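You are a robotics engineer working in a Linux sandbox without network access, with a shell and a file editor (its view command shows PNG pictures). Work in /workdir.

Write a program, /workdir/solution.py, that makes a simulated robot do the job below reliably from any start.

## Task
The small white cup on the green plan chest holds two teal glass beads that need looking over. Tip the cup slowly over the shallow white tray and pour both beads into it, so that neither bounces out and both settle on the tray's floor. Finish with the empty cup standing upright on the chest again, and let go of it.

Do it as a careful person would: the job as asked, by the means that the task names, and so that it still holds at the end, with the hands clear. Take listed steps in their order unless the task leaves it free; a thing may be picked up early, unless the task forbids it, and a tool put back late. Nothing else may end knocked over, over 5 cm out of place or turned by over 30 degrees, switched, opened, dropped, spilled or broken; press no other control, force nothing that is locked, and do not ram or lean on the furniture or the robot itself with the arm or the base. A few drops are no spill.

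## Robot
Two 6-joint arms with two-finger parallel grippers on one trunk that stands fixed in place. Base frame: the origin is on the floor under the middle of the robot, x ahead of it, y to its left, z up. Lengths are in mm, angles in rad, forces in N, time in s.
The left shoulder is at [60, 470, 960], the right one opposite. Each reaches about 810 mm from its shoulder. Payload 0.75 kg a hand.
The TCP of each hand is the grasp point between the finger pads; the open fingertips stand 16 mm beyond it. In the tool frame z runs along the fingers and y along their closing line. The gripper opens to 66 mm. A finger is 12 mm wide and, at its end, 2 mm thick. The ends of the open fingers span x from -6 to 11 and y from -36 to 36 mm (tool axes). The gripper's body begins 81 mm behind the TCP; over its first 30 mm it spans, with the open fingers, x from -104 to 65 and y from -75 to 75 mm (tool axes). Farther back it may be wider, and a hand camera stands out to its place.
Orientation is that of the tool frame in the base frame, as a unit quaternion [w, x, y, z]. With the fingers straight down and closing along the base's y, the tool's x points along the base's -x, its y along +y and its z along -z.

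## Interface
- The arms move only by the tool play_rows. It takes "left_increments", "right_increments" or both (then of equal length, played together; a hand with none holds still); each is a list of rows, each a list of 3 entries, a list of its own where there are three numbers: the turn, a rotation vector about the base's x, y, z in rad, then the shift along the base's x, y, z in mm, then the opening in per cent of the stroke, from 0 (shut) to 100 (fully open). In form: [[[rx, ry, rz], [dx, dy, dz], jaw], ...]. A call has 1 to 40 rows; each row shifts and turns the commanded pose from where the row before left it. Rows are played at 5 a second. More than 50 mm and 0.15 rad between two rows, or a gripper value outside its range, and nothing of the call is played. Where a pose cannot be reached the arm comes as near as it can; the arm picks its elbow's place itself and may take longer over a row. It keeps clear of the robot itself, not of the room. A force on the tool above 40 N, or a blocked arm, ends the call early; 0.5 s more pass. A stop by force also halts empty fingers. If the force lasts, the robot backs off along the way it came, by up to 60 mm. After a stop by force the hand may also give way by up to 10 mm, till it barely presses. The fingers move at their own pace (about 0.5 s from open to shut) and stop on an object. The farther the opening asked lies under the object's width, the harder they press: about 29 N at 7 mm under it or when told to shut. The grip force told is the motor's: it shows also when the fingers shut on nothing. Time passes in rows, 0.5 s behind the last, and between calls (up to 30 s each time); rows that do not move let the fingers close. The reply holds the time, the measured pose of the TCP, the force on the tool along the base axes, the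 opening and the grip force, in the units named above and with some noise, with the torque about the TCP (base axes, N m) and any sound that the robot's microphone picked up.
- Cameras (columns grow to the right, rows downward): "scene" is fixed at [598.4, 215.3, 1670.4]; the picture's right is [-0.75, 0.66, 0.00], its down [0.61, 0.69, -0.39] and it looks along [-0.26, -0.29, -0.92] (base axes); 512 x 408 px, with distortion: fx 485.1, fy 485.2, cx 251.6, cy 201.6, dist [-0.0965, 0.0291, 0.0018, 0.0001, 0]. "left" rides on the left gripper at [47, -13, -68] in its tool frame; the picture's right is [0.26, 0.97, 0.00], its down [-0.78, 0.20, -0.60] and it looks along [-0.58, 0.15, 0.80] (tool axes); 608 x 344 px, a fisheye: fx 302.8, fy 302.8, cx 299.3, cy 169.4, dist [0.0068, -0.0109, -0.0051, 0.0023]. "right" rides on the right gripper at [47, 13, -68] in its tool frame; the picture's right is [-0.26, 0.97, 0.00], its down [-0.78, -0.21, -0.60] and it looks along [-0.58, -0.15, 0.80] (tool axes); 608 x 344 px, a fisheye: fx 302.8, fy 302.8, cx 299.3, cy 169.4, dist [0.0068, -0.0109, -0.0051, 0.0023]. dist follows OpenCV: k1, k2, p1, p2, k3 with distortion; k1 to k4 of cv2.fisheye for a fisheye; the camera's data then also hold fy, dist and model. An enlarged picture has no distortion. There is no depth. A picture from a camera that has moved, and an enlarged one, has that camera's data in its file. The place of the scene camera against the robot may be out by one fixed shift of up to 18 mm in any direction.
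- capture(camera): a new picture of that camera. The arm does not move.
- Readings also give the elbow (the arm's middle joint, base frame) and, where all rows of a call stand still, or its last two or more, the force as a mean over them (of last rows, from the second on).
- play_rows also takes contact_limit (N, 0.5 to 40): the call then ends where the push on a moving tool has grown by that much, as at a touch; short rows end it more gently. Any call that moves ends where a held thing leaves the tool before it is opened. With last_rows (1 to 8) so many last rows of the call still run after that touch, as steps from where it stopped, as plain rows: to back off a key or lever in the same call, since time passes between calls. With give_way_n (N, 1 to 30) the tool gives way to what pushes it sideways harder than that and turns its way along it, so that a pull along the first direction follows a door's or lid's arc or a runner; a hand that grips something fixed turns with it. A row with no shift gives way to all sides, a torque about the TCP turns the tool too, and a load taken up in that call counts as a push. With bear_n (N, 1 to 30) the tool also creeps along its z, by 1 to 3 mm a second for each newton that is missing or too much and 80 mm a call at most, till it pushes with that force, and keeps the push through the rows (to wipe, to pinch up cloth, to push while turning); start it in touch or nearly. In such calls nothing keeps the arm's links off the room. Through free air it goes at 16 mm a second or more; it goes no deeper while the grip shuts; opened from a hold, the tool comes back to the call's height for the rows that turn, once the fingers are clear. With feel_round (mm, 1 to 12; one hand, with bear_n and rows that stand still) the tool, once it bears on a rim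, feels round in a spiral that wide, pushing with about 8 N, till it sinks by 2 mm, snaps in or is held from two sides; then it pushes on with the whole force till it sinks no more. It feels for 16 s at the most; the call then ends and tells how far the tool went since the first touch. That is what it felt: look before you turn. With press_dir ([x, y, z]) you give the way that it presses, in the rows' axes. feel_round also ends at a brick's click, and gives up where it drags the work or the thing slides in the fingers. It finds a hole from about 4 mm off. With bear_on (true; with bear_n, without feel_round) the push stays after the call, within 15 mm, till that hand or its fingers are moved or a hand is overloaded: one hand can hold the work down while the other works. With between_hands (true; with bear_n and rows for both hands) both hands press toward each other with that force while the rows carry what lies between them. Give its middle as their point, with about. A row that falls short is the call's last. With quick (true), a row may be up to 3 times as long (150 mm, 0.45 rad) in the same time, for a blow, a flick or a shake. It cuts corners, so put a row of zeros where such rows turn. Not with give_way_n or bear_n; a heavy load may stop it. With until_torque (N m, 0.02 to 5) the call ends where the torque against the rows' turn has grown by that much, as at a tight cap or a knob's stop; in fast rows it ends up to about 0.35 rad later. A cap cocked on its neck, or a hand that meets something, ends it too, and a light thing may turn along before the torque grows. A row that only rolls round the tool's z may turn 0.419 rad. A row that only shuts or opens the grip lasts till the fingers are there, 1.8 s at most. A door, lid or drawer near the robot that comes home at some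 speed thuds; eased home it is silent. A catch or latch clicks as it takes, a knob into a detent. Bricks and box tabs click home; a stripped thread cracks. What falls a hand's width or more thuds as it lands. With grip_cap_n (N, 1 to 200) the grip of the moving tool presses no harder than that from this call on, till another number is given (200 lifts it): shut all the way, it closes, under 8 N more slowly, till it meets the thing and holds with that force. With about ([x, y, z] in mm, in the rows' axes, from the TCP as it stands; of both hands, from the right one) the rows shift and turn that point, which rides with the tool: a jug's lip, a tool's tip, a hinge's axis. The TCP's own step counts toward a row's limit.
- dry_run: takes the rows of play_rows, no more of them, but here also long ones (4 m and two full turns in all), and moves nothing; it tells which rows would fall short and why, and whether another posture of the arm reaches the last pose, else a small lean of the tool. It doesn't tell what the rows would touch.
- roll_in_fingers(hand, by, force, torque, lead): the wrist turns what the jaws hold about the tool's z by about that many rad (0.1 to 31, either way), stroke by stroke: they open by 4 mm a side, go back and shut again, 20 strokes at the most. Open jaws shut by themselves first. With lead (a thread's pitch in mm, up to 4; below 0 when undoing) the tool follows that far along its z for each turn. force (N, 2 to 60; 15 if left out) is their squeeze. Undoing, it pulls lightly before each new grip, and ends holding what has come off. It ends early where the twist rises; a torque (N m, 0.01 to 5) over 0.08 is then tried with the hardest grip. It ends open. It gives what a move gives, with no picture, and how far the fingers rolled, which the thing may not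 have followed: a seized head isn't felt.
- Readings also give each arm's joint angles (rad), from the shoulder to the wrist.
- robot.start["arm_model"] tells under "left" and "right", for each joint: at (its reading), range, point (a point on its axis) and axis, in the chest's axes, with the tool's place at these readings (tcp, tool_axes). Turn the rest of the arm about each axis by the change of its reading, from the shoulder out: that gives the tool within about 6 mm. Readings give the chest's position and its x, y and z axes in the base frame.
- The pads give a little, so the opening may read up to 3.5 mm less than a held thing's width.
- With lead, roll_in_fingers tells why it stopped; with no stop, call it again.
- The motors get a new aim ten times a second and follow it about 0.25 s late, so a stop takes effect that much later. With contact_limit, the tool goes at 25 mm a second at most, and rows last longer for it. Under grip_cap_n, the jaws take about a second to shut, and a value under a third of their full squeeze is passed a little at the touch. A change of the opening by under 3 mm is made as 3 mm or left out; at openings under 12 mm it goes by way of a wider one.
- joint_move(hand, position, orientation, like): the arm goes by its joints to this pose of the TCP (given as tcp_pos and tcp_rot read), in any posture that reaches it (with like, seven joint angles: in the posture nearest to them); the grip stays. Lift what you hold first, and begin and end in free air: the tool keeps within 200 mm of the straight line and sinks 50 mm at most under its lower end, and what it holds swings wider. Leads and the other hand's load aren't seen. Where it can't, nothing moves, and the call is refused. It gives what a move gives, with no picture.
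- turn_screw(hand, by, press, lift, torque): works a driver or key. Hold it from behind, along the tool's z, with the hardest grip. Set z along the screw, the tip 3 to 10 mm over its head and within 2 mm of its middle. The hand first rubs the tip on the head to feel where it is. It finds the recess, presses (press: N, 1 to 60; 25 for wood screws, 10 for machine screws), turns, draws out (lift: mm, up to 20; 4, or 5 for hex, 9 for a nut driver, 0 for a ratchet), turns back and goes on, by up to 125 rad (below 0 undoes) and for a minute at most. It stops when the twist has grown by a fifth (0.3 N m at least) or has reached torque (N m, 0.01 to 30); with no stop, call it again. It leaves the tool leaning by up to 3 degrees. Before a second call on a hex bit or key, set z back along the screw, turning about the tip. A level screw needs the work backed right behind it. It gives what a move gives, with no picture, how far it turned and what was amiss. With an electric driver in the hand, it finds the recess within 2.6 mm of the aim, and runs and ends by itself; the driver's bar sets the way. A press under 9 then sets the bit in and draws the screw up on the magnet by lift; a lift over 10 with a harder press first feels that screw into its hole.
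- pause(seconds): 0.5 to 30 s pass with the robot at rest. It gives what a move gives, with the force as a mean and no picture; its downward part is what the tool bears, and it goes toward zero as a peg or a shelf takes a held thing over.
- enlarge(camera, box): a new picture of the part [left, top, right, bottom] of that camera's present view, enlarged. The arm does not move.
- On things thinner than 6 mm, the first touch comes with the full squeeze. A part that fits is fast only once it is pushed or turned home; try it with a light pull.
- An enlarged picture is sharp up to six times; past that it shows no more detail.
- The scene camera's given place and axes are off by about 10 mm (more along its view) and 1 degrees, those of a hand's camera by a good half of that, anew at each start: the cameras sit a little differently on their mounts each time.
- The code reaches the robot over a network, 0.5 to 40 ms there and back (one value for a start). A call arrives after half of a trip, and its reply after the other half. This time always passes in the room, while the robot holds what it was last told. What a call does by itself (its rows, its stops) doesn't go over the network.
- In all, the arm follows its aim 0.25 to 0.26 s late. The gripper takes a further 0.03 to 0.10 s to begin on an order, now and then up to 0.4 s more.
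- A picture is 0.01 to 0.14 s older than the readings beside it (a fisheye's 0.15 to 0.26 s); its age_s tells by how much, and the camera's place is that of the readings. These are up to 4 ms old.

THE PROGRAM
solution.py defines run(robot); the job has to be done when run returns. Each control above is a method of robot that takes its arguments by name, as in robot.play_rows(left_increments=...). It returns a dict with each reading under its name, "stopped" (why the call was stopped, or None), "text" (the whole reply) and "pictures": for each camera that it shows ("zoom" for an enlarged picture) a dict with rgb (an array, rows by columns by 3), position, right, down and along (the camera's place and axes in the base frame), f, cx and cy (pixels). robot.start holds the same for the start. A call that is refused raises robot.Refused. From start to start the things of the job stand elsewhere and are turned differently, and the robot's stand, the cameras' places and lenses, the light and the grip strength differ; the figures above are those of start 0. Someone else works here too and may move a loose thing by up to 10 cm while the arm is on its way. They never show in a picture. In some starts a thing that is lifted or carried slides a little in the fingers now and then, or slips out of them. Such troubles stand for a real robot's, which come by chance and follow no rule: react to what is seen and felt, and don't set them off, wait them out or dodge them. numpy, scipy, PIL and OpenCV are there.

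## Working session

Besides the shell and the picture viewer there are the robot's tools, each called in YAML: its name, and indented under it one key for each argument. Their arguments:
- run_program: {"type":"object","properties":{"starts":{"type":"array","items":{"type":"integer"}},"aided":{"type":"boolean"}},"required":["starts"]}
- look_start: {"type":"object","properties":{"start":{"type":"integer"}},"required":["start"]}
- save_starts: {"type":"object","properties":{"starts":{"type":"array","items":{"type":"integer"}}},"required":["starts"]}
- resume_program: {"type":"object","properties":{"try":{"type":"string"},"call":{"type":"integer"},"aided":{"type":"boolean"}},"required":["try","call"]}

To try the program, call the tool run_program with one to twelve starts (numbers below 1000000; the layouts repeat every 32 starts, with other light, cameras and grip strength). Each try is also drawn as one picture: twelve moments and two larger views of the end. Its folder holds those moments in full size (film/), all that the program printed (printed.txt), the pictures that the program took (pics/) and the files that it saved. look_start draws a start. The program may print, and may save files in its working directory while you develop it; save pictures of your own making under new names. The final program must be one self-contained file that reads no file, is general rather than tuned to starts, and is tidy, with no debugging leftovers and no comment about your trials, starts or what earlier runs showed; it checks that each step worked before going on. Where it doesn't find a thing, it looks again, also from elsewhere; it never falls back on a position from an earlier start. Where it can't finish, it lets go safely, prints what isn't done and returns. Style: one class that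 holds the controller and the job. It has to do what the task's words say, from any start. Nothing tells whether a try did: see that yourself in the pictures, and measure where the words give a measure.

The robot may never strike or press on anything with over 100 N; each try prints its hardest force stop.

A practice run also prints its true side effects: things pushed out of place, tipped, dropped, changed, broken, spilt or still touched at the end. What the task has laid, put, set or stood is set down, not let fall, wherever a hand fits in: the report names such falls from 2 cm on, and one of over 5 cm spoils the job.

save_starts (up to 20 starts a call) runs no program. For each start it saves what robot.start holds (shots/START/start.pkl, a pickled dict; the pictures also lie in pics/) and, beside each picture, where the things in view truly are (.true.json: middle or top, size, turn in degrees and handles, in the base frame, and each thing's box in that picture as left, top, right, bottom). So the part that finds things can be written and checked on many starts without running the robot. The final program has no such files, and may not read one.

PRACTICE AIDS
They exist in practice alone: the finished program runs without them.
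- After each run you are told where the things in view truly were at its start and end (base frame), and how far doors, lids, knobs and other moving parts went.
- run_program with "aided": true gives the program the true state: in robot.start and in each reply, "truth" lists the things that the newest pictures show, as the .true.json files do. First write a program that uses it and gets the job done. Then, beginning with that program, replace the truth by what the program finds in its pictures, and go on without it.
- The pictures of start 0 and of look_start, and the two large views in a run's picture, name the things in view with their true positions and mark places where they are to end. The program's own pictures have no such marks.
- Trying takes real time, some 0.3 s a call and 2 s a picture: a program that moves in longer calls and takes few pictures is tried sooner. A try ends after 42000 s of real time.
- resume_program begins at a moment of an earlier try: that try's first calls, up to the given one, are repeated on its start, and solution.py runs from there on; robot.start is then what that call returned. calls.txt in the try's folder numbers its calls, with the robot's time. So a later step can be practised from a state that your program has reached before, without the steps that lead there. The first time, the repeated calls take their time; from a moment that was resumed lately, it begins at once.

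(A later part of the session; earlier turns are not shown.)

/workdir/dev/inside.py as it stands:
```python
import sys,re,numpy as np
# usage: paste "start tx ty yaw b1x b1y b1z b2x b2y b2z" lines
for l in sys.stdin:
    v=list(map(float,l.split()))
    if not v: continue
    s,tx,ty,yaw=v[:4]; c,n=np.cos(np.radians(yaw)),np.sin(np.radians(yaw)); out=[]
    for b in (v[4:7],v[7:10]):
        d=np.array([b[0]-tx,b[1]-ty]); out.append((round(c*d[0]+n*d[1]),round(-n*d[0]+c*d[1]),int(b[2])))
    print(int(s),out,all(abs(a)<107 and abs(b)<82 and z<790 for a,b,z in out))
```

run_program:
  starts: [352,356,359,363,366,370,373,377,379,382,387,393]

```text
start 352: the program ran to its end; ended at 192 s after 152 calls; force stops 0; side effects: none; picture: runs/029_start352/film.png
truly, at the start (base frame, mm): glazed cup middle [629.0, 35.0, 808.0], turned 45.0 degrees; developing tray middle [503.0, -88.0, 801.0], turned -134.0 degrees; barrel bead middle [636.0, 42.0, 787.0], turned 45.0 degrees; barrel bead middle [623.0, 29.0, 787.0], turned 45.0 degrees; light box power switch middle [439.0, -283.0, 789.0], turned to -0.0 degrees (shut 0.0, open 50.0); tracing sheet middle [608.0, -297.0, 812.0], turned 45.0 degrees
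truly, at the end (base frame, mm): glazed cup middle [648.0, 43.0, 808.0], turned 84.0 degrees; developing tray middle [503.0, -88.0, 801.0], turned -134.0 degrees; barrel bead middle [572.0, -85.0, 787.0], turned 163.0 degrees; barrel bead middle [508.0, -33.0, 785.0], turned -76.0 degrees; light box power switch middle [439.0, -283.0, 789.0], turned to -0.0 degrees (shut 0.0, open 50.0); record player speed dial middle [806.0, 63.0, 857.0], turned to 0.0 degrees (shut 0.0, open 60.0); tracing sheet middle [608.0, -297.0, 812.0], turned 45.0 degrees; plan chest prints drawer middle [743.0, -8.0, 702.0], slid to 0.0 (shut 0.0, open 403.0); light box middle [608.0, -297.0, 793.0], turned -135.0 degrees
truly, parts that move: light box power switch turns from 0 (shut) to 50 (open) degrees: -0 at the start, -0 to -0 on the way, -0 at the end; record player speed dial turns from 0 (shut) to 60 (open) degrees: 0 at the start, 0 to 0 on the way, 0 at the end; plan chest prints drawer slides from 0 (shut) to 403 (open) mm: 0 at the start, 0 to 0 on the way, 0 at the end; plan chest postcards drawer slides from 0 (shut) to 403 (open) mm: 0 at the start, 0 to 0 on the way, 0 at the end; record player cue lever turns from 0 (shut) to 50 (open) degrees: 0 at the start, 0 to 0 on the way, 0 at the end; record player tone arm turns from 0 (shut) to 32 (open) degrees: 0 at the start, 0 to 0 on the way, 0 at the end; plan chest paintings drawer slides from 0 (shut) to 403 (open) mm: 0 at the start, 0 to 0 on the way, 0 at the end; record player platter turns from 0 (shut) to 360 (open) degrees: 0 at the start, 0 to 0 on the way, 0 at the end
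Setback: stopped in row 4 (left hand): the held thing left the tool; the commanded pose is now the measured one
Setback: the cup has slid in the fingers
Setback: the cup has moved
Done: both beads lie in the tray and the cup stands on the chest.

start 356: the program ran to its end; ended at 101 s after 62 calls; force stops 0; side effects: none; picture: runs/029_start356/film.png
truly, at the start (base frame, mm): glazed cup middle [665.0, 141.0, 808.0], turned 45.0 degrees; developing tray middle [499.0, 1.0, 801.0], turned 36.0 degrees; barrel bead middle [658.0, 135.0, 787.0], turned 45.0 degrees; light box power switch middle [474.0, -177.0, 789.0], turned to -0.0 degrees (shut 0.0, open 50.0)
truly, at the end (base frame, mm): glazed cup middle [688.0, 132.0, 808.0], turned 43.0 degrees; developing tray middle [498.0, 1.0, 801.0], turned 36.0 degrees; barrel bead middle [476.0, -103.0, 787.0], turned 166.0 degrees; barrel bead middle [522.0, -59.0, 787.0], turned 52.0 degrees; light box power switch middle [474.0, -177.0, 789.0], turned to -0.0 degrees (shut 0.0, open 50.0); record player speed dial middle [841.0, 170.0, 857.0], turned to 0.0 degrees (shut 0.0, open 60.0); plan chest prints drawer middle [778.0, 98.0, 702.0], slid to 0.0 (shut 0.0, open 403.0); tracing sheet middle [643.0, -191.0, 812.0], turned 45.0 degrees; light box middle [643.0, -191.0, 793.0], turned -135.0 degrees
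truly, parts that move: light box power switch turns from 0 (shut) to 50 (open) degrees: -0 at the start, -0 to -0 on the way, -0 at the end; record player speed dial turns from 0 (shut) to 60 (open) degrees: 0 at the start, 0 to 0 on the way, 0 at the end; plan chest prints drawer slides from 0 (shut) to 403 (open) mm: 0 at the start, 0 to 0 on the way, 0 at the end; plan chest postcards drawer slides from 0 (shut) to 403 (open) mm: 0 at the start, 0 to 0 on the way, 0 at the end; record player cue lever turns from 0 (shut) to 50 (open) degrees: 0 at the start, 0 to 0 on the way, 0 at the end; record player tone arm turns from 0 (shut) to 32 (open) degrees: 0 at the start, 0 to 0 on the way, 0 at the end; plan chest paintings drawer slides from 0 (shut) to 403 (open) mm: 0 at the start, 0 to 0 on the way, 0 at the end; record player platter turns from 0 (shut) to 360 (open) degrees: 0 at the start, 0 to 0 on the way, 0 at the end
Done: both beads lie in the tray and the cup stands on the chest.

start 359: the program ran to its end; ended at 134 s after 93 calls; force stops 0; side effects: none; picture: runs/029_start359/film.png
truly, at the start (base frame, mm): glazed cup middle [629.0, 106.0, 808.0], turned 45.0 degrees; developing tray middle [441.0, -55.0, 801.0], turned -127.0 degrees; barrel bead middle [623.0, 100.0, 787.0], turned 45.0 degrees; light box power switch middle [439.0, -213.0, 789.0], turned to -0.0 degrees (shut 0.0, open 50.0); tracing sheet middle [608.0, -226.0, 812.0], turned 45.0 degrees
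truly, at the end (base frame, mm): glazed cup middle [656.0, 90.0, 808.0], turned 39.0 degrees; developing tray middle [441.0, -55.0, 801.0], turned -127.0 degrees; barrel bead middle [423.0, 10.0, 785.0], turned 82.0 degrees; barrel bead middle [420.0, -5.0, 785.0], turned 103.0 degrees; record player speed dial middle [806.0, 134.0, 857.0], turned to 0.0 degrees (shut 0.0, open 60.0); light box power switch middle [439.0, -213.0, 789.0], turned to -0.0 degrees (shut 0.0, open 50.0); plan chest prints drawer middle [743.0, 63.0, 702.0], slid to 0.0 (shut 0.0, open 403.0); tracing sheet middle [608.0, -226.0, 812.0], turned 45.0 degrees; light box middle [608.0, -226.0, 793.0], turned -135.0 degrees
truly, parts that move: light box power switch turns from 0 (shut) to 50 (open) degrees: -0 at the start, -0 to -0 on the way, -0 at the end; record player speed dial turns from 0 (shut) to 60 (open) degrees: 0 at the start, 0 to 0 on the way, 0 at the end; plan chest prints drawer slides from 0 (shut) to 403 (open) mm: 0 at the start, 0 to 0 on the way, 0 at the end; plan chest postcards drawer slides from 0 (shut) to 403 (open) mm: 0 at the start, 0 to 0 on the way, 0 at the end; record player cue lever turns from 0 (shut) to 50 (open) degrees: 0 at the start, 0 to 0 on the way, 0 at the end; record player tone arm turns from 0 (shut) to 32 (open) degrees: 0 at the start, 0 to 0 on the way, 0 at the end; record player platter turns from 0 (shut) to 360 (open) degrees: 0 at the start, 0 to 0 on the way, 0 at the end; plan chest paintings drawer slides from 0 (shut) to 403 (open) mm: 0 at the start, 0 to 0 on the way, 0 at the end
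Setback: stopped in row 7 (left hand): the held thing left the tool; the commanded pose is now the measured one
Done: both beads lie in the tray and the cup stands on the chest.

start 363: the program ran to its end; ended at 105 s after 62 calls; force stops 0; side effects: none; picture: runs/029_start363/film.png
truly, at the start (base frame, mm): glazed cup middle [629.0, 106.0, 808.0], turned 45.0 degrees; developing tray middle [474.0, -31.0, 801.0], turned -135.0 degrees; barrel bead middle [636.0, 112.0, 787.0], turned 45.0 degrees; barrel bead middle [623.0, 100.0, 787.0], turned 45.0 degrees; light box power switch middle [439.0, -213.0, 789.0], turned to -0.0 degrees (shut 0.0, open 50.0)
truly, at the end (base frame, mm): glazed cup middle [643.0, 101.0, 808.0], turned 58.0 degrees; developing tray middle [474.0, -31.0, 801.0], turned -135.0 degrees; barrel bead middle [428.0, -107.0, 787.0], turned -26.0 degrees; barrel bead middle [410.0, -74.0, 787.0], turned 44.0 degrees; light box power switch middle [439.0, -213.0, 789.0], turned to -0.0 degrees (shut 0.0, open 50.0); record player speed dial middle [806.0, 134.0, 857.0], turned to 0.0 degrees (shut 0.0, open 60.0); plan chest prints drawer middle [743.0, 63.0, 702.0], slid to 0.0 (shut 0.0, open 403.0); tracing sheet middle [608.0, -226.0, 812.0], turned 45.0 degrees; light box middle [608.0, -226.0, 793.0], turned -135.0 degrees
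truly, parts that move: light box power switch turns from 0 (shut) to 50 (open) degrees: -0 at the start, -0 to -0 on the way, -0 at the end; record player speed dial turns from 0 (shut) to 60 (open) degrees: 0 at the start, 0 to 0 on the way, 0 at the end; plan chest prints drawer slides from 0 (shut) to 403 (open) mm: 0 at the start, 0 to 0 on the way, 0 at the end; plan chest postcards drawer slides from 0 (shut) to 403 (open) mm: 0 at the start, 0 to 0 on the way, 0 at the end; record player cue lever turns from 0 (shut) to 50 (open) degrees: 0 at the start, 0 to 0 on the way, 0 at the end; record player tone arm turns from 0 (shut) to 32 (open) degrees: 0 at the start, 0 to 0 on the way, 0 at the end; record player platter turns from 0 (shut) to 360 (open) degrees: 0 at the start, 0 to 0 on the way, 0 at the end; plan chest paintings drawer slides from 0 (shut) to 403 (open) mm: 0 at the start, 0 to 0 on the way, 0 at the end
Done: both beads lie in the tray and the cup stands on the chest.

start 366: the program ran to its end; ended at 107 s after 62 calls; force stops 0; side effects: none; picture: runs/029_start366/film.png
truly, at the start (base frame, mm): glazed cup middle [629.0, 106.0, 808.0], turned 45.0 degrees; developing tray middle [450.0, -39.0, 801.0], turned -131.0 degrees; barrel bead middle [623.0, 100.0, 787.0], turned 45.0 degrees; light box power switch middle [439.0, -213.0, 789.0], turned to -0.0 degrees (shut 0.0, open 50.0); tracing sheet middle [608.0, -226.0, 812.0], turned 45.0 degrees
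truly, at the end (base frame, mm): glazed cup middle [644.0, 100.0, 808.0], turned 50.0 degrees; developing tray middle [450.0, -39.0, 801.0], turned -131.0 degrees; barrel bead middle [402.0, -56.0, 785.0], turned -75.0 degrees; barrel bead middle [363.0, -76.0, 787.0], turned -75.0 degrees; record player speed dial middle [806.0, 134.0, 857.0], turned to 0.0 degrees (shut 0.0, open 60.0); light box power switch middle [439.0, -213.0, 789.0], turned to -0.0 degrees (shut 0.0, open 50.0); plan chest prints drawer middle [743.0, 63.0, 702.0], slid to 0.0 (shut 0.0, open 403.0); tracing sheet middle [608.0, -226.0, 812.0], turned 45.0 degrees; light box middle [608.0, -226.0, 793.0], turned -135.0 degrees
truly, parts that move: light box power switch turns from 0 (shut) to 50 (open) degrees: -0 at the start, -0 to -0 on the way, -0 at the end; record player speed dial turns from 0 (shut) to 60 (open) degrees: 0 at the start, 0 to 0 on the way, 0 at the end; plan chest prints drawer slides from 0 (shut) to 403 (open) mm: 0 at the start, 0 to 0 on the way, 0 at the end; plan chest postcards drawer slides from 0 (shut) to 403 (open) mm: 0 at the start, 0 to 0 on the way, 0 at the end; record player cue lever turns from 0 (shut) to 50 (open) degrees: 0 at the start, 0 to 0 on the way, 0 at the end; record player tone arm turns from 0 (shut) to 32 (open) degrees: 0 at the start, 0 to 0 on the way, 0 at the end; record player platter turns from 0 (shut) to 360 (open) degrees: 0 at the start, 0 to 0 on the way, 0 at the end; plan chest paintings drawer slides from 0 (shut) to 403 (open) mm: 0 at the start, 0 to 0 on the way, 0 at the end
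Done: both beads lie in the tray and the cup stands on the chest.

start 370: the program ran to its end; ended at 108 s after 61 calls; force stops 0; side effects: none; picture: runs/029_start370/film.png
truly, at the start (base frame, mm): glazed cup middle [629.0, 106.0, 808.0], turned 45.0 degrees; developing tray middle [456.0, -43.0, 801.0], turned -141.0 degrees; barrel bead middle [623.0, 100.0, 787.0], turned 45.0 degrees; light box power switch middle [439.0, -213.0, 789.0], turned to -0.0 degrees (shut 0.0, open 50.0); tracing sheet middle [608.0, -226.0, 812.0], turned 45.0 degrees
truly, at the end (base frame, mm): glazed cup middle [641.0, 105.0, 808.0], turned 59.0 degrees; developing tray middle [456.0, -43.0, 801.0], turned -141.0 degrees; barrel bead middle [471.0, -94.0, 787.0], turned -130.0 degrees; barrel bead middle [405.0, -12.0, 787.0], turned -37.0 degrees; record player speed dial middle [806.0, 134.0, 857.0], turned to 0.0 degrees (shut 0.0, open 60.0); light box power switch middle [439.0, -213.0, 789.0], turned to -0.0 degrees (shut 0.0, open 50.0); plan chest prints drawer middle [743.0, 63.0, 702.0], slid to 0.0 (shut 0.0, open 403.0); tracing sheet middle [608.0, -226.0, 812.0], turned 45.0 degrees
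truly, parts that move: light box power switch turns from 0 (shut) to 50 (open) degrees: -0 at the start, -0 to -0 on the way, -0 at the end; record player speed dial turns from 0 (shut) to 60 (open) degrees: 0 at the start, 0 to 0 on the way, 0 at the end; plan chest prints drawer slides from 0 (shut) to 403 (open) mm: 0 at the start, 0 to 0 on the way, 0 at the end; plan chest postcards drawer slides from 0 (shut) to 403 (open) mm: 0 at the start, 0 to 0 on the way, 0 at the end; record player cue lever turns from 0 (shut) to 50 (open) degrees: 0 at the start, 0 to 0 on the way, 0 at the end; record player tone arm turns from 0 (shut) to 32 (open) degrees: 0 at the start, 0 to 0 on the way, 0 at the end; record player platter turns from 0 (shut) to 360 (open) degrees: 0 at the start, 0 to 0 on the way, 0 at the end; plan chest paintings drawer slides from 0 (shut) to 403 (open) mm: 0 at the start, 0 to 0 on the way, 0 at the end
Done: both beads lie in the tray and the cup stands on the chest.

start 373: the program ran to its end; ended at 100 s after 61 calls; force stops 0; side effects: none; picture: runs/029_start373/film.png
truly, at the start (base frame, mm): glazed cup middle [629.0, 35.0, 808.0], turned 45.0 degrees; developing tray middle [462.0, -96.0, 801.0], turned 38.0 degrees; barrel bead middle [623.0, 29.0, 787.0], turned 45.0 degrees; light box power switch middle [439.0, -283.0, 789.0], turned to -0.0 degrees (shut 0.0, open 50.0)
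truly, at the end (base frame, mm): glazed cup middle [635.0, 30.0, 808.0], turned 59.0 degrees; developing tray middle [462.0, -96.0, 801.0], turned 38.0 degrees; barrel bead middle [388.0, -113.0, 785.0], turned -173.0 degrees; barrel bead middle [428.0, -98.0, 787.0], turned 130.0 degrees; light box power switch middle [439.0, -283.0, 789.0], turned to -0.0 degrees (shut 0.0, open 50.0); record player speed dial middle [806.0, 64.0, 857.0], turned to 0.0 degrees (shut 0.0, open 60.0); plan chest prints drawer middle [743.0, -8.0, 702.0], slid to 0.0 (shut 0.0, open 403.0); tracing sheet middle [608.0, -297.0, 812.0], turned 45.0 degrees; light box middle [608.0, -297.0, 793.0], turned -135.0 degrees
truly, parts that move: light box power switch turns from 0 (shut) to 50 (open) degrees: -0 at the start, -0 to -0 on the way, -0 at the end; record player speed dial turns from 0 (shut) to 60 (open) degrees: 0 at the start, 0 to 0 on the way, 0 at the end; plan chest prints drawer slides from 0 (shut) to 403 (open) mm: 0 at the start, 0 to 0 on the way, 0 at the end; plan chest postcards drawer slides from 0 (shut) to 403 (open) mm: 0 at the start, 0 to 0 on the way, 0 at the end; record player cue lever turns from 0 (shut) to 50 (open) degrees: 0 at the start, 0 to 0 on the way, 0 at the end; record player tone arm turns from 0 (shut) to 32 (open) degrees: 0 at the start, 0 to 0 on the way, 0 at the end; plan chest paintings drawer slides from 0 (shut) to 403 (open) mm: 0 at the start, 0 to 0 on the way, 0 at the end; record player platter turns from 0 (shut) to 360 (open) degrees: 0 at the start, 0 to 0 on the way, 0 at the end
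Done: both beads lie in the tray and the cup stands on the chest.

start 377: the program ran to its end; ended at 108 s after 66 calls; force stops 0; side effects: none; picture: runs/029_start377/film.png
truly, at the start (base frame, mm): glazed cup middle [629.0, 106.0, 808.0], turned 45.0 degrees; developing tray middle [488.0, 10.0, 801.0], turned -136.0 degrees; barrel bead middle [636.0, 112.0, 787.0], turned 45.0 degrees; light box power switch middle [439.0, -213.0, 789.0], turned to -0.0 degrees (shut 0.0, open 50.0)
truly, at the end (base frame, mm): glazed cup middle [635.0, 106.0, 808.0], turned 52.0 degrees; developing tray middle [488.0, 10.0, 801.0], turned -136.0 degrees; barrel bead middle [368.0, -10.0, 787.0], turned 140.0 degrees; barrel bead middle [520.0, 71.0, 787.0], turned -62.0 degrees; light box power switch middle [439.0, -213.0, 789.0], turned to -0.0 degrees (shut 0.0, open 50.0); record player speed dial middle [806.0, 134.0, 857.0], turned to 0.0 degrees (shut 0.0, open 60.0); tracing sheet middle [608.0, -226.0, 812.0], turned 45.0 degrees; plan chest prints drawer middle [743.0, 63.0, 702.0], slid to 0.0 (shut 0.0, open 403.0); light box middle [608.0, -226.0, 793.0], turned -135.0 degrees
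truly, parts that move: light box power switch turns from 0 (shut) to 50 (open) degrees: -0 at the start, -0 to -0 on the way, -0 at the end; record player speed dial turns from 0 (shut) to 60 (open) degrees: 0 at the start, 0 to 0 on the way, 0 at the end; plan chest prints drawer slides from 0 (shut) to 403 (open) mm: 0 at the start, 0 to 0 on the way, 0 at the end; plan chest postcards drawer slides from 0 (shut) to 403 (open) mm: 0 at the start, 0 to 0 on the way, 0 at the end; record player cue lever turns from 0 (shut) to 50 (open) degrees: 0 at the start, 0 to 0 on the way, 0 at the end; record player tone arm turns from 0 (shut) to 32 (open) degrees: 0 at the start, 0 to 0 on the way, 0 at the end; record player platter turns from 0 (shut) to 360 (open) degrees: 0 at the start, 0 to 0 on the way, 0 at the end; plan chest paintings drawer slides from 0 (shut) to 403 (open) mm: 0 at the start, 0 to 0 on the way, 0 at the end
Done: both beads lie in the tray and the cup stands on the chest.

start 379: the program ran to its end; ended at 103 s after 61 calls; force stops 0; side effects: none; picture: runs/029_start379/film.png
truly, at the start (base frame, mm): glazed cup middle [629.0, 106.0, 808.0], turned 45.0 degrees; developing tray middle [445.0, -56.0, 801.0], turned -143.0 degrees; barrel bead middle [623.0, 100.0, 787.0], turned 45.0 degrees; light box power switch middle [439.0, -213.0, 789.0], turned to -0.0 degrees (shut 0.0, open 50.0)
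truly, at the end (base frame, mm): glazed cup middle [639.0, 103.0, 808.0], turned 58.0 degrees; developing tray middle [445.0, -56.0, 801.0], turned -143.0 degrees; barrel bead middle [430.0, -45.0, 787.0], turned 68.0 degrees; barrel bead middle [488.0, 10.0, 787.0], turned 37.0 degrees; light box power switch middle [439.0, -213.0, 789.0], turned to -0.0 degrees (shut 0.0, open 50.0); record player speed dial middle [806.0, 134.0, 857.0], turned to 0.0 degrees (shut 0.0, open 60.0); plan chest prints drawer middle [743.0, 63.0, 702.0], slid to 0.0 (shut 0.0, open 403.0); tracing sheet middle [608.0, -226.0, 812.0], turned 45.0 degrees; light box middle [608.0, -226.0, 793.0], turned -135.0 degrees
truly, parts that move: light box power switch turns from 0 (shut) to 50 (open) degrees: -0 at the start, -0 to -0 on the way, -0 at the end; record player speed dial turns from 0 (shut) to 60 (open) degrees: 0 at the start, 0 to 0 on the way, 0 at the end; plan chest prints drawer slides from 0 (shut) to 403 (open) mm: 0 at the start, 0 to 0 on the way, 0 at the end; plan chest postcards drawer slides from 0 (shut) to 403 (open) mm: 0 at the start, 0 to 0 on the way, 0 at the end; record player cue lever turns from 0 (shut) to 50 (open) degrees: 0 at the start, 0 to 0 on the way, 0 at the end; record player tone arm turns from 0 (shut) to 32 (open) degrees: 0 at the start, 0 to 0 on the way, 0 at the end; record player platter turns from 0 (shut) to 360 (open) degrees: 0 at the start, 0 to 0 on the way, 0 at the end; plan chest paintings drawer slides from 0 (shut) to 403 (open) mm: 0 at the start, 0 to 0 on the way, 0 at the end
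Done: both beads lie in the tray and the cup stands on the chest.

start 382: the program ran to its end; ended at 101 s after 62 calls; force stops 0; side effects: none; picture: runs/029_start382/film.png
truly, at the start (base frame, mm): glazed cup middle [629.0, 35.0, 808.0], turned 45.0 degrees; developing tray middle [468.0, -102.0, 801.0], turned -145.0 degrees; light box power switch middle [439.0, -283.0, 789.0], turned to -0.0 degrees (shut 0.0, open 50.0); tracing sheet middle [608.0, -297.0, 812.0], turned 45.0 degrees; light box middle [608.0, -297.0, 793.0], turned -135.0 degrees
truly, at the end (base frame, mm): glazed cup middle [635.0, 31.0, 808.0], turned 59.0 degrees; developing tray middle [468.0, -102.0, 801.0], turned -145.0 degrees; barrel bead middle [415.0, -120.0, 787.0], turned -89.0 degrees; barrel bead middle [372.0, -84.0, 785.0], turned 117.0 degrees; light box power switch middle [439.0, -283.0, 789.0], turned to -0.0 degrees (shut 0.0, open 50.0); record player speed dial middle [806.0, 64.0, 857.0], turned to 0.0 degrees (shut 0.0, open 60.0); plan chest prints drawer middle [743.0, -8.0, 702.0], slid to 0.0 (shut 0.0, open 403.0); tracing sheet middle [608.0, -297.0, 812.0], turned 45.0 degrees; light box middle [608.0, -297.0, 793.0], turned -135.0 degrees
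truly, parts that move: light box power switch turns from 0 (shut) to 50 (open) degrees: -0 at the start, -0 to -0 on the way, -0 at the end; record player speed dial turns from 0 (shut) to 60 (open) degrees: 0 at the start, 0 to 0 on the way, 0 at the end; plan chest prints drawer slides from 0 (shut) to 403 (open) mm: 0 at the start, 0 to 0 on the way, 0 at the end; plan chest postcards drawer slides from 0 (shut) to 403 (open) mm: 0 at the start, 0 to 0 on the way, 0 at the end; record player cue lever turns from 0 (shut) to 50 (open) degrees: 0 at the start, 0 to 0 on the way, 0 at the end; record player tone arm turns from 0 (shut) to 32 (open) degrees: 0 at the start, 0 to 0 on the way, 0 at the end; plan chest paintings drawer slides from 0 (shut) to 403 (open) mm: 0 at the start, 0 to 0 on the way, 0 at the end; record player platter turns from 0 (shut) to 360 (open) degrees: 0 at the start, 0 to 0 on the way, 0 at the end
Done: both beads lie in the tray and the cup stands on the chest.

start 387: the program ran to its end; ended at 100 s after 61 calls; force stops 0; side effects: none; picture: runs/029_start387/film.png
truly, at the start (base frame, mm): glazed cup middle [629.0, 106.0, 808.0], turned 45.0 degrees; developing tray middle [497.0, -2.0, 801.0], turned 49.0 degrees; barrel bead middle [623.0, 100.0, 787.0], turned 45.0 degrees; light box power switch middle [439.0, -213.0, 789.0], turned to -0.0 degrees (shut 0.0, open 50.0)
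truly, at the end (base frame, mm): glazed cup middle [645.0, 99.0, 808.0], turned 54.0 degrees; developing tray middle [497.0, -2.0, 801.0], turned 49.0 degrees; barrel bead middle [476.0, 87.0, 785.0], turned 119.0 degrees; barrel bead middle [481.0, 55.0, 785.0], turned -78.0 degrees; light box power switch middle [439.0, -213.0, 789.0], turned to -0.0 degrees (shut 0.0, open 50.0); record player speed dial middle [806.0, 134.0, 857.0], turned to 0.0 degrees (shut 0.0, open 60.0); plan chest prints drawer middle [743.0, 63.0, 702.0], slid to 0.0 (shut 0.0, open 403.0); tracing sheet middle [608.0, -226.0, 812.0], turned 45.0 degrees; light box middle [608.0, -226.0, 793.0], turned -135.0 degrees
truly, parts that move: light box power switch turns from 0 (shut) to 50 (open) degrees: -0 at the start, -0 to -0 on the way, -0 at the end; record player speed dial turns from 0 (shut) to 60 (open) degrees: 0 at the start, 0 to 0 on the way, 0 at the end; plan chest prints drawer slides from 0 (shut) to 403 (open) mm: 0 at the start, 0 to 0 on the way, 0 at the end; plan chest postcards drawer slides from 0 (shut) to 403 (open) mm: 0 at the start, 0 to 0 on the way, 0 at the end; record player cue lever turns from 0 (shut) to 50 (open) degrees: 0 at the start, 0 to 0 on the way, 0 at the end; record player tone arm turns from 0 (shut) to 32 (open) degrees: 0 at the start, 0 to 0 on the way, 0 at the end; plan chest paintings drawer slides from 0 (shut) to 403 (open) mm: 0 at the start, 0 to 0 on the way, 0 at the end; record player platter turns from 0 (shut) to 360 (open) degrees: 0 at the start, 0 to 0 on the way, 0 at the end
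Done: both beads lie in the tray and the cup stands on the chest.

start 393: the program ran to its end; ended at 98 s after 61 calls; force stops 0; side effects: none; picture: runs/029_start393/film.png
truly, at the start (base frame, mm): glazed cup middle [629.0, 106.0, 808.0], turned 45.0 degrees; developing tray middle [503.0, -20.0, 801.0], turned 43.0 degrees; barrel bead middle [636.0, 112.0, 787.0], turned 45.0 degrees; barrel bead middle [623.0, 100.0, 787.0], turned 45.0 degrees; light box power switch middle [439.0, -213.0, 789.0], turned to -0.0 degrees (shut 0.0, open 50.0); tracing sheet middle [608.0, -226.0, 812.0], turned 45.0 degrees
truly, at the end (base frame, mm): glazed cup middle [643.0, 104.0, 808.0], turned 47.0 degrees; developing tray middle [503.0, -20.0, 801.0], turned 43.0 degrees; barrel bead middle [514.0, 81.0, 787.0], turned 154.0 degrees; barrel bead middle [430.0, -59.0, 787.0], turned 35.0 degrees; light box power switch middle [439.0, -213.0, 789.0], turned to -0.0 degrees (shut 0.0, open 50.0); record player speed dial middle [806.0, 134.0, 857.0], turned to 0.0 degrees (shut 0.0, open 60.0); tracing sheet middle [608.0, -226.0, 812.0], turned 45.0 degrees; light box middle [608.0, -226.0, 793.0], turned -135.0 degrees; plan chest prints drawer middle [743.0, 63.0, 702.0], slid to 0.0 (shut 0.0, open 403.0)
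truly, parts that move: light box power switch turns from 0 (shut) to 50 (open) degrees: -0 at the start, -0 to -0 on the way, -0 at the end; record player speed dial turns from 0 (shut) to 60 (open) degrees: 0 at the start, 0 to 0 on the way, 0 at the end; plan chest prints drawer slides from 0 (shut) to 403 (open) mm: 0 at the start, 0 to 0 on the way, 0 at the end; plan chest postcards drawer slides from 0 (shut) to 403 (open) mm: 0 at the start, 0 to 0 on the way, 0 at the end; record player cue lever turns from 0 (shut) to 50 (open) degrees: 0 at the start, 0 to 0 on the way, 0 at the end; record player tone arm turns from 0 (shut) to 32 (open) degrees: 0 at the start, 0 to 0 on the way, 0 at the end; record player platter turns from 0 (shut) to 360 (open) degrees: 0 at the start, 0 to 0 on the way, 0 at the end; plan chest paintings drawer slides from 0 (shut) to 403 (open) mm: 0 at the start, 0 to 0 on the way, 0 at the end
Done: both beads lie in the tray and the cup stands on the chest.
```

```bash
cd /workdir && python dev/inside.py <<'E'
352 503 -88 -134 572 -85 787 508 -33 785
356 498 1 36 476 -103 787 522 -59 787
359 441 -55 -127 423 10 785 420 -5 785
363 474 -31 -135 428 -107 787 410 -74 787
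366 450 -39 -131 402 -56 785 363 -76 787
370 456 -43 -141 471 -94 787 405 -12 787
373 462 -96 38 388 -113 785 428 -98 787
377 488 10 -136 368 -10 787 520 71 787
379 445 -56 -143 430 -45 787 488 10 787
382 468 -102 -145 415 -120 787 372 -84 785
387 497 -2 49 476 87 785 481 55 785
393 503 -20 43 514 81 787 430 -59 787
288 503 -88 -134 508 -123 787 487 -24 785
292 499 1 36 503 30 785 562 83 787
300 482 1 49 408 3 785 450 61 787
309 462 -96 38 364 -101 787 412 -98 787
315 445 -56 -143 494 -43 785 355 -35 787
318 468 -102 -145 407 -72 787 530 -22 785
321 491 -5 -127 465 -16 785 487 64 785
326 491 3 -134 446 -15 787 431 -24 787
330 478 -16 -135 399 -11 787 387 -59 787
335 443 -55 -127 446 14 785 366 -41 785
339 467 -36 40 452 -66 787 387 -21 785
E
sed -n 20,100p runs/029_start352/calls.txt | grep play | tr '\n' ';'; echo; sed -n 20,60p runs/029_start359/calls.txt | grep play | tr '\n' ';'; cmp solution.py dev/main.py; grep -n "open(\|truth\|pickle\|import" solution.py
```

```text
352 [(-50, 48, 787), (-43, -35, 785)] True
356 [(-79, -71, 787), (-16, -63, 787)] True
359 [(-41, -53, 785), (-27, -47, 785)] True
363 [(86, 21, 787), (76, -15, 787)] True
366 [(44, -25, 785), (85, -41, 787)] True
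370 [(20, 49, 787), (20, -56, 787)] True
373 [(-69, 32, 785), (-28, 19, 787)] True
377 [(100, -69, 787), (-65, -22, 787)] True
379 [(5, -18, 787), (-74, -27, 787)] True
382 [(54, -16, 787), (68, -70, 785)] True
387 [(53, 74, 785), (33, 49, 785)] True
393 [(77, 66, 787), (-80, 21, 787)] True
288 [(22, 28, 787), (-35, -56, 785)] True
292 [(20, 21, 785), (99, 29, 787)] True
300 [(-47, 57, 785), (24, 64, 787)] True
309 [(-80, 56, 787), (-41, 29, 787)] True
315 [(-47, 19, 785), (59, -71, 787)] True
318 [(33, -60, 787), (-97, -30, 785)] True
321 [(24, -14, 785), (-53, -45, 785)] True
326 [(44, -20, 787), (61, -24, 787)] True
330 [(52, -59, 787), (95, -34, 787)] True
335 [(-57, -39, 785), (35, -70, 785)] True
339 [(-31, -13, 787), (-52, 63, 785)] True
22 22.3 s play_rows;23 24.2 s play_rows;24 26.1 s play_rows;25 28.0 s play_rows;28 32.5 s play_rows;29 34.0 s play_rows;30 35.2 s play_rows;31 37.7 s play_rows;36 41.8 s play_rows;43 46.2 s play_rows;48 49.1 s play_rows;51 51.9 s play_rows;52 53.7 s play_rows;53 54.6 s play_rows;54 56.5 s play_rows;55 58.5 s play_rows;56 60.4 s play_rows;61 66.2 s play_rows;62 69.0 s play_rows;63 70.0 s play_rows;64 71.5 s play_rows;65 74.4 s play_rows;68 77.1 s play_rows;69 80.0 s play_rows;70 82.5 s play_rows;75 86.5 s play_rows;82 91.1 s play_rows;87 94.2 s play_rows;90 96.4 s play_rows;91 99.3 s play_rows;92 101.8 s play_rows;97 105.9 s play_rows;
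22 21.9 s play_rows;23 23.6 s play_rows;24 25.6 s play_rows;25 28.3 s play_rows;26 29.8 s play_rows;27 30.8 s play_rows;28 32.7 s play_rows;37 44.1 s play_rows;45 50.9 s play_rows;50 53.8 s play_rows;53 56.1 s play_rows;54 57.9 s play_rows;55 58.8 s play_rows;56 60.8 s play_rows;57 62.7 s play_rows;60 66.7 s play_rows;9:import cv2
10:import numpy as np
11:from scipy.spatial.transform import Rotation as Rot
```

View /workdir/runs/029_start352/film.png

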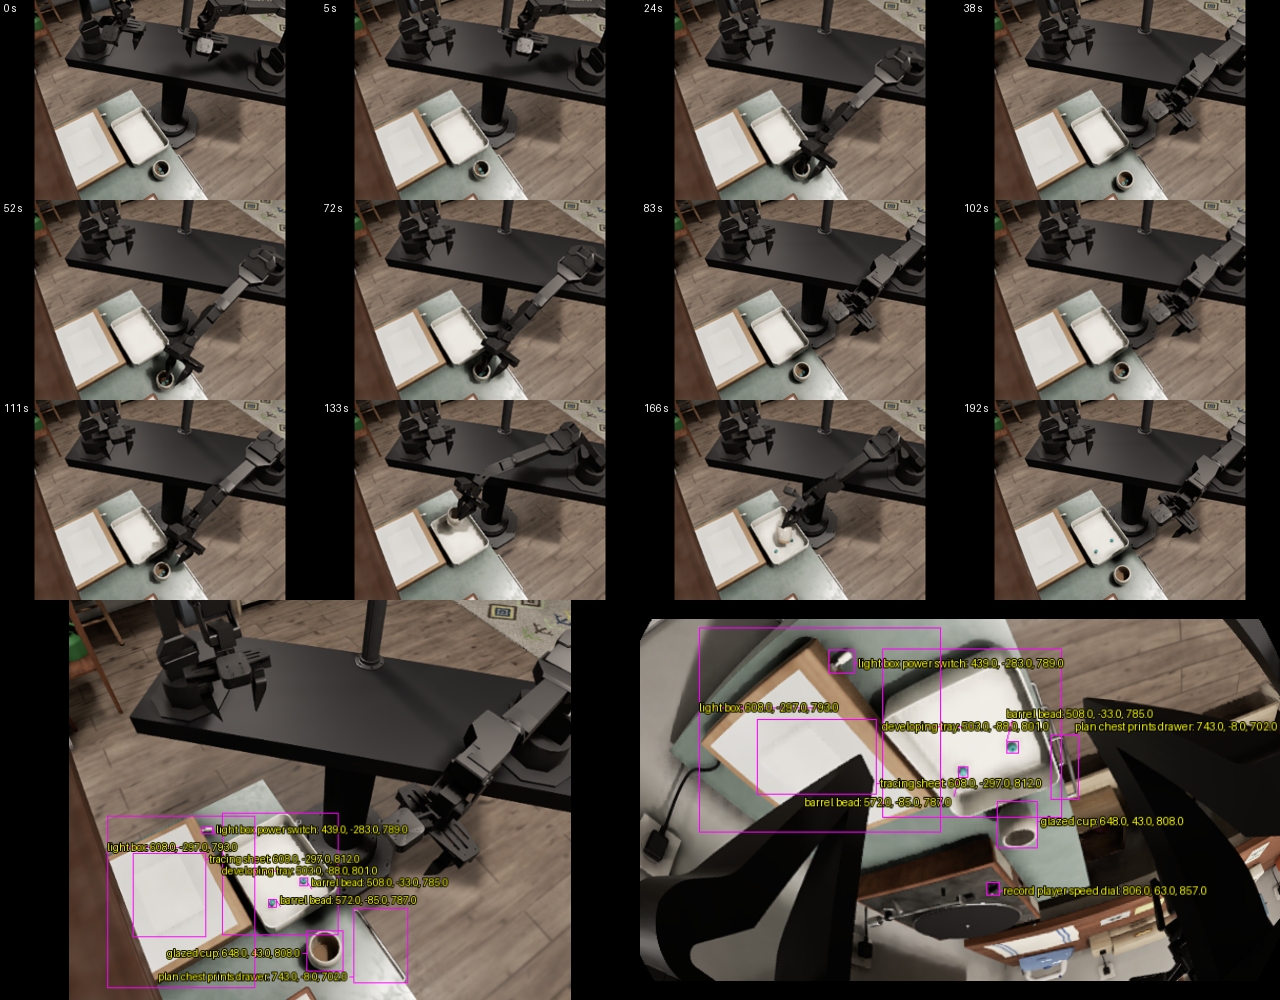

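View /workdir/runs/029_start359/film.png

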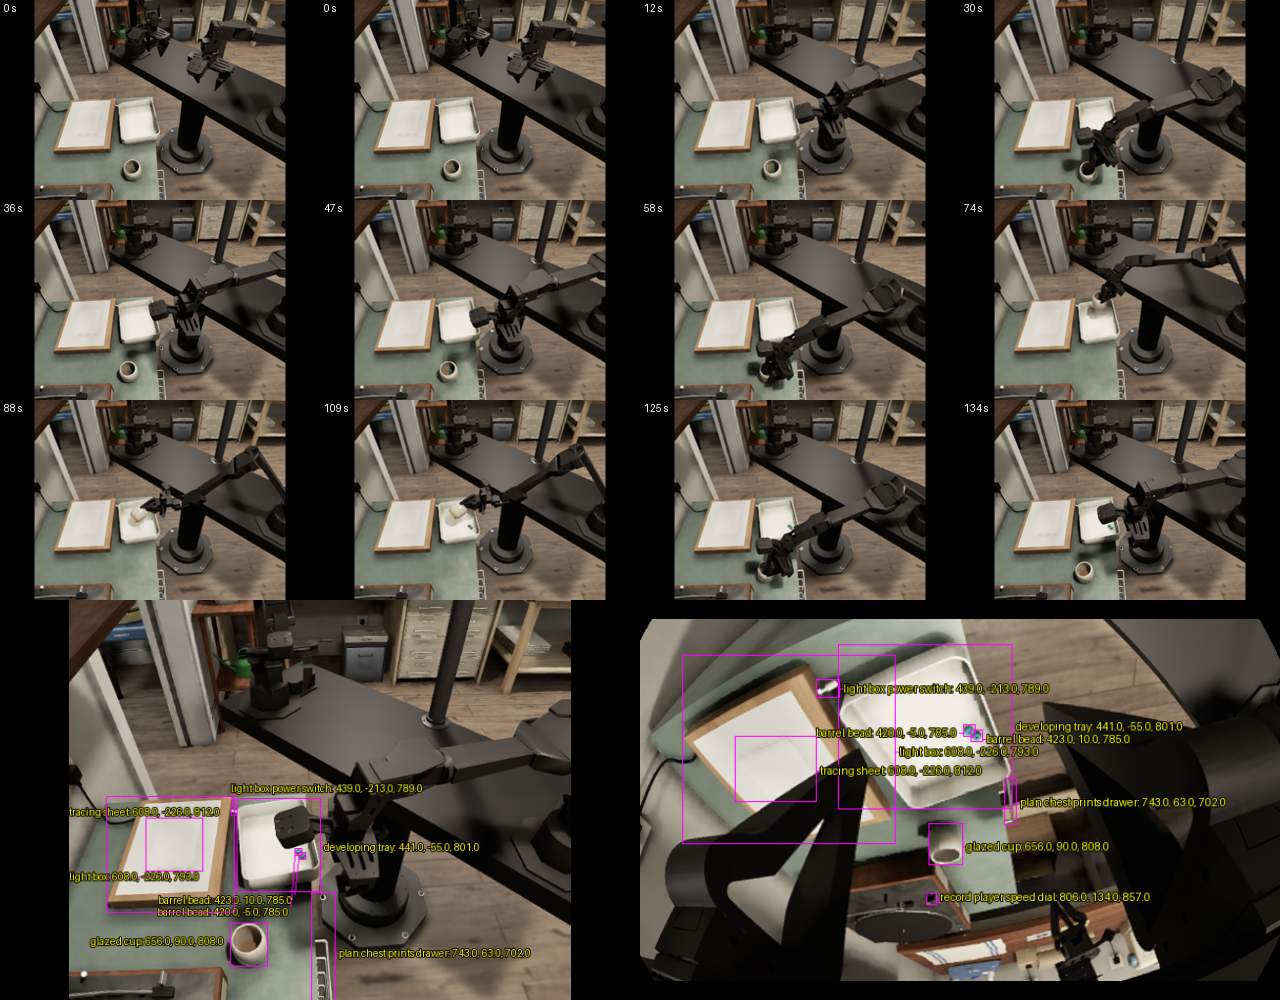

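resume_program:
  try: "028_start345"
  call: 34

```text
start 345: the program ran to its end; ended at 312 s after 166 calls; force stops 0; side effects: ware tipped; picture: runs/030_start345/film.png
truly, at the start (base frame, mm): glazed cup middle [629.0, 106.0, 808.0], turned 45.0 degrees; developing tray middle [488.0, 10.0, 801.0], turned -136.0 degrees; barrel bead middle [623.0, 100.0, 787.0], turned 45.0 degrees; light box power switch middle [439.0, -213.0, 789.0], turned to -0.0 degrees (shut 0.0, open 50.0)
truly, at the end (base frame, mm): glazed cup middle [670.0, 253.0, 808.0], turned -108.0 degrees; developing tray middle [487.0, 9.0, 801.0], turned -136.0 degrees; light box power switch middle [439.0, -213.0, 789.0], turned to -0.0 degrees (shut 0.0, open 50.0); tracing sheet middle [608.0, -226.0, 812.0], turned 45.0 degrees; light box middle [608.0, -226.0, 793.0], turned -135.0 degrees
truly, parts that move: light box power switch turns from 0 (shut) to 50 (open) degrees: -0 at the start, -0 to -0 on the way, -0 at the end; record player speed dial turns from 0 (shut) to 60 (open) degrees: 0 at the start, 0 to 0 on the way, 0 at the end; plan chest prints drawer slides from 0 (shut) to 403 (open) mm: 0 at the start, 0 to 0 on the way, 0 at the end; plan chest postcards drawer slides from 0 (shut) to 403 (open) mm: 0 at the start, 0 to 0 on the way, 0 at the end; record player cue lever turns from 0 (shut) to 50 (open) degrees: 0 at the start, 0 to 0 on the way, 0 at the end; record player tone arm turns from 0 (shut) to 32 (open) degrees: 0 at the start, 0 to 0 on the way, 0 at the end; record player platter turns from 0 (shut) to 360 (open) degrees: 0 at the start, 0 to 0 on the way, 0 at the end; plan chest paintings drawer slides from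 0 (shut) to 403 (open) mm: 0 at the start, 0 to 0 on the way, 0 at the end
Setback: the cup does not stand in view
Setback: the cup does not stand in view
Not done: 0 of 2 beads are seen in the tray.
Not done: the cup is not seen standing on the chest.
```

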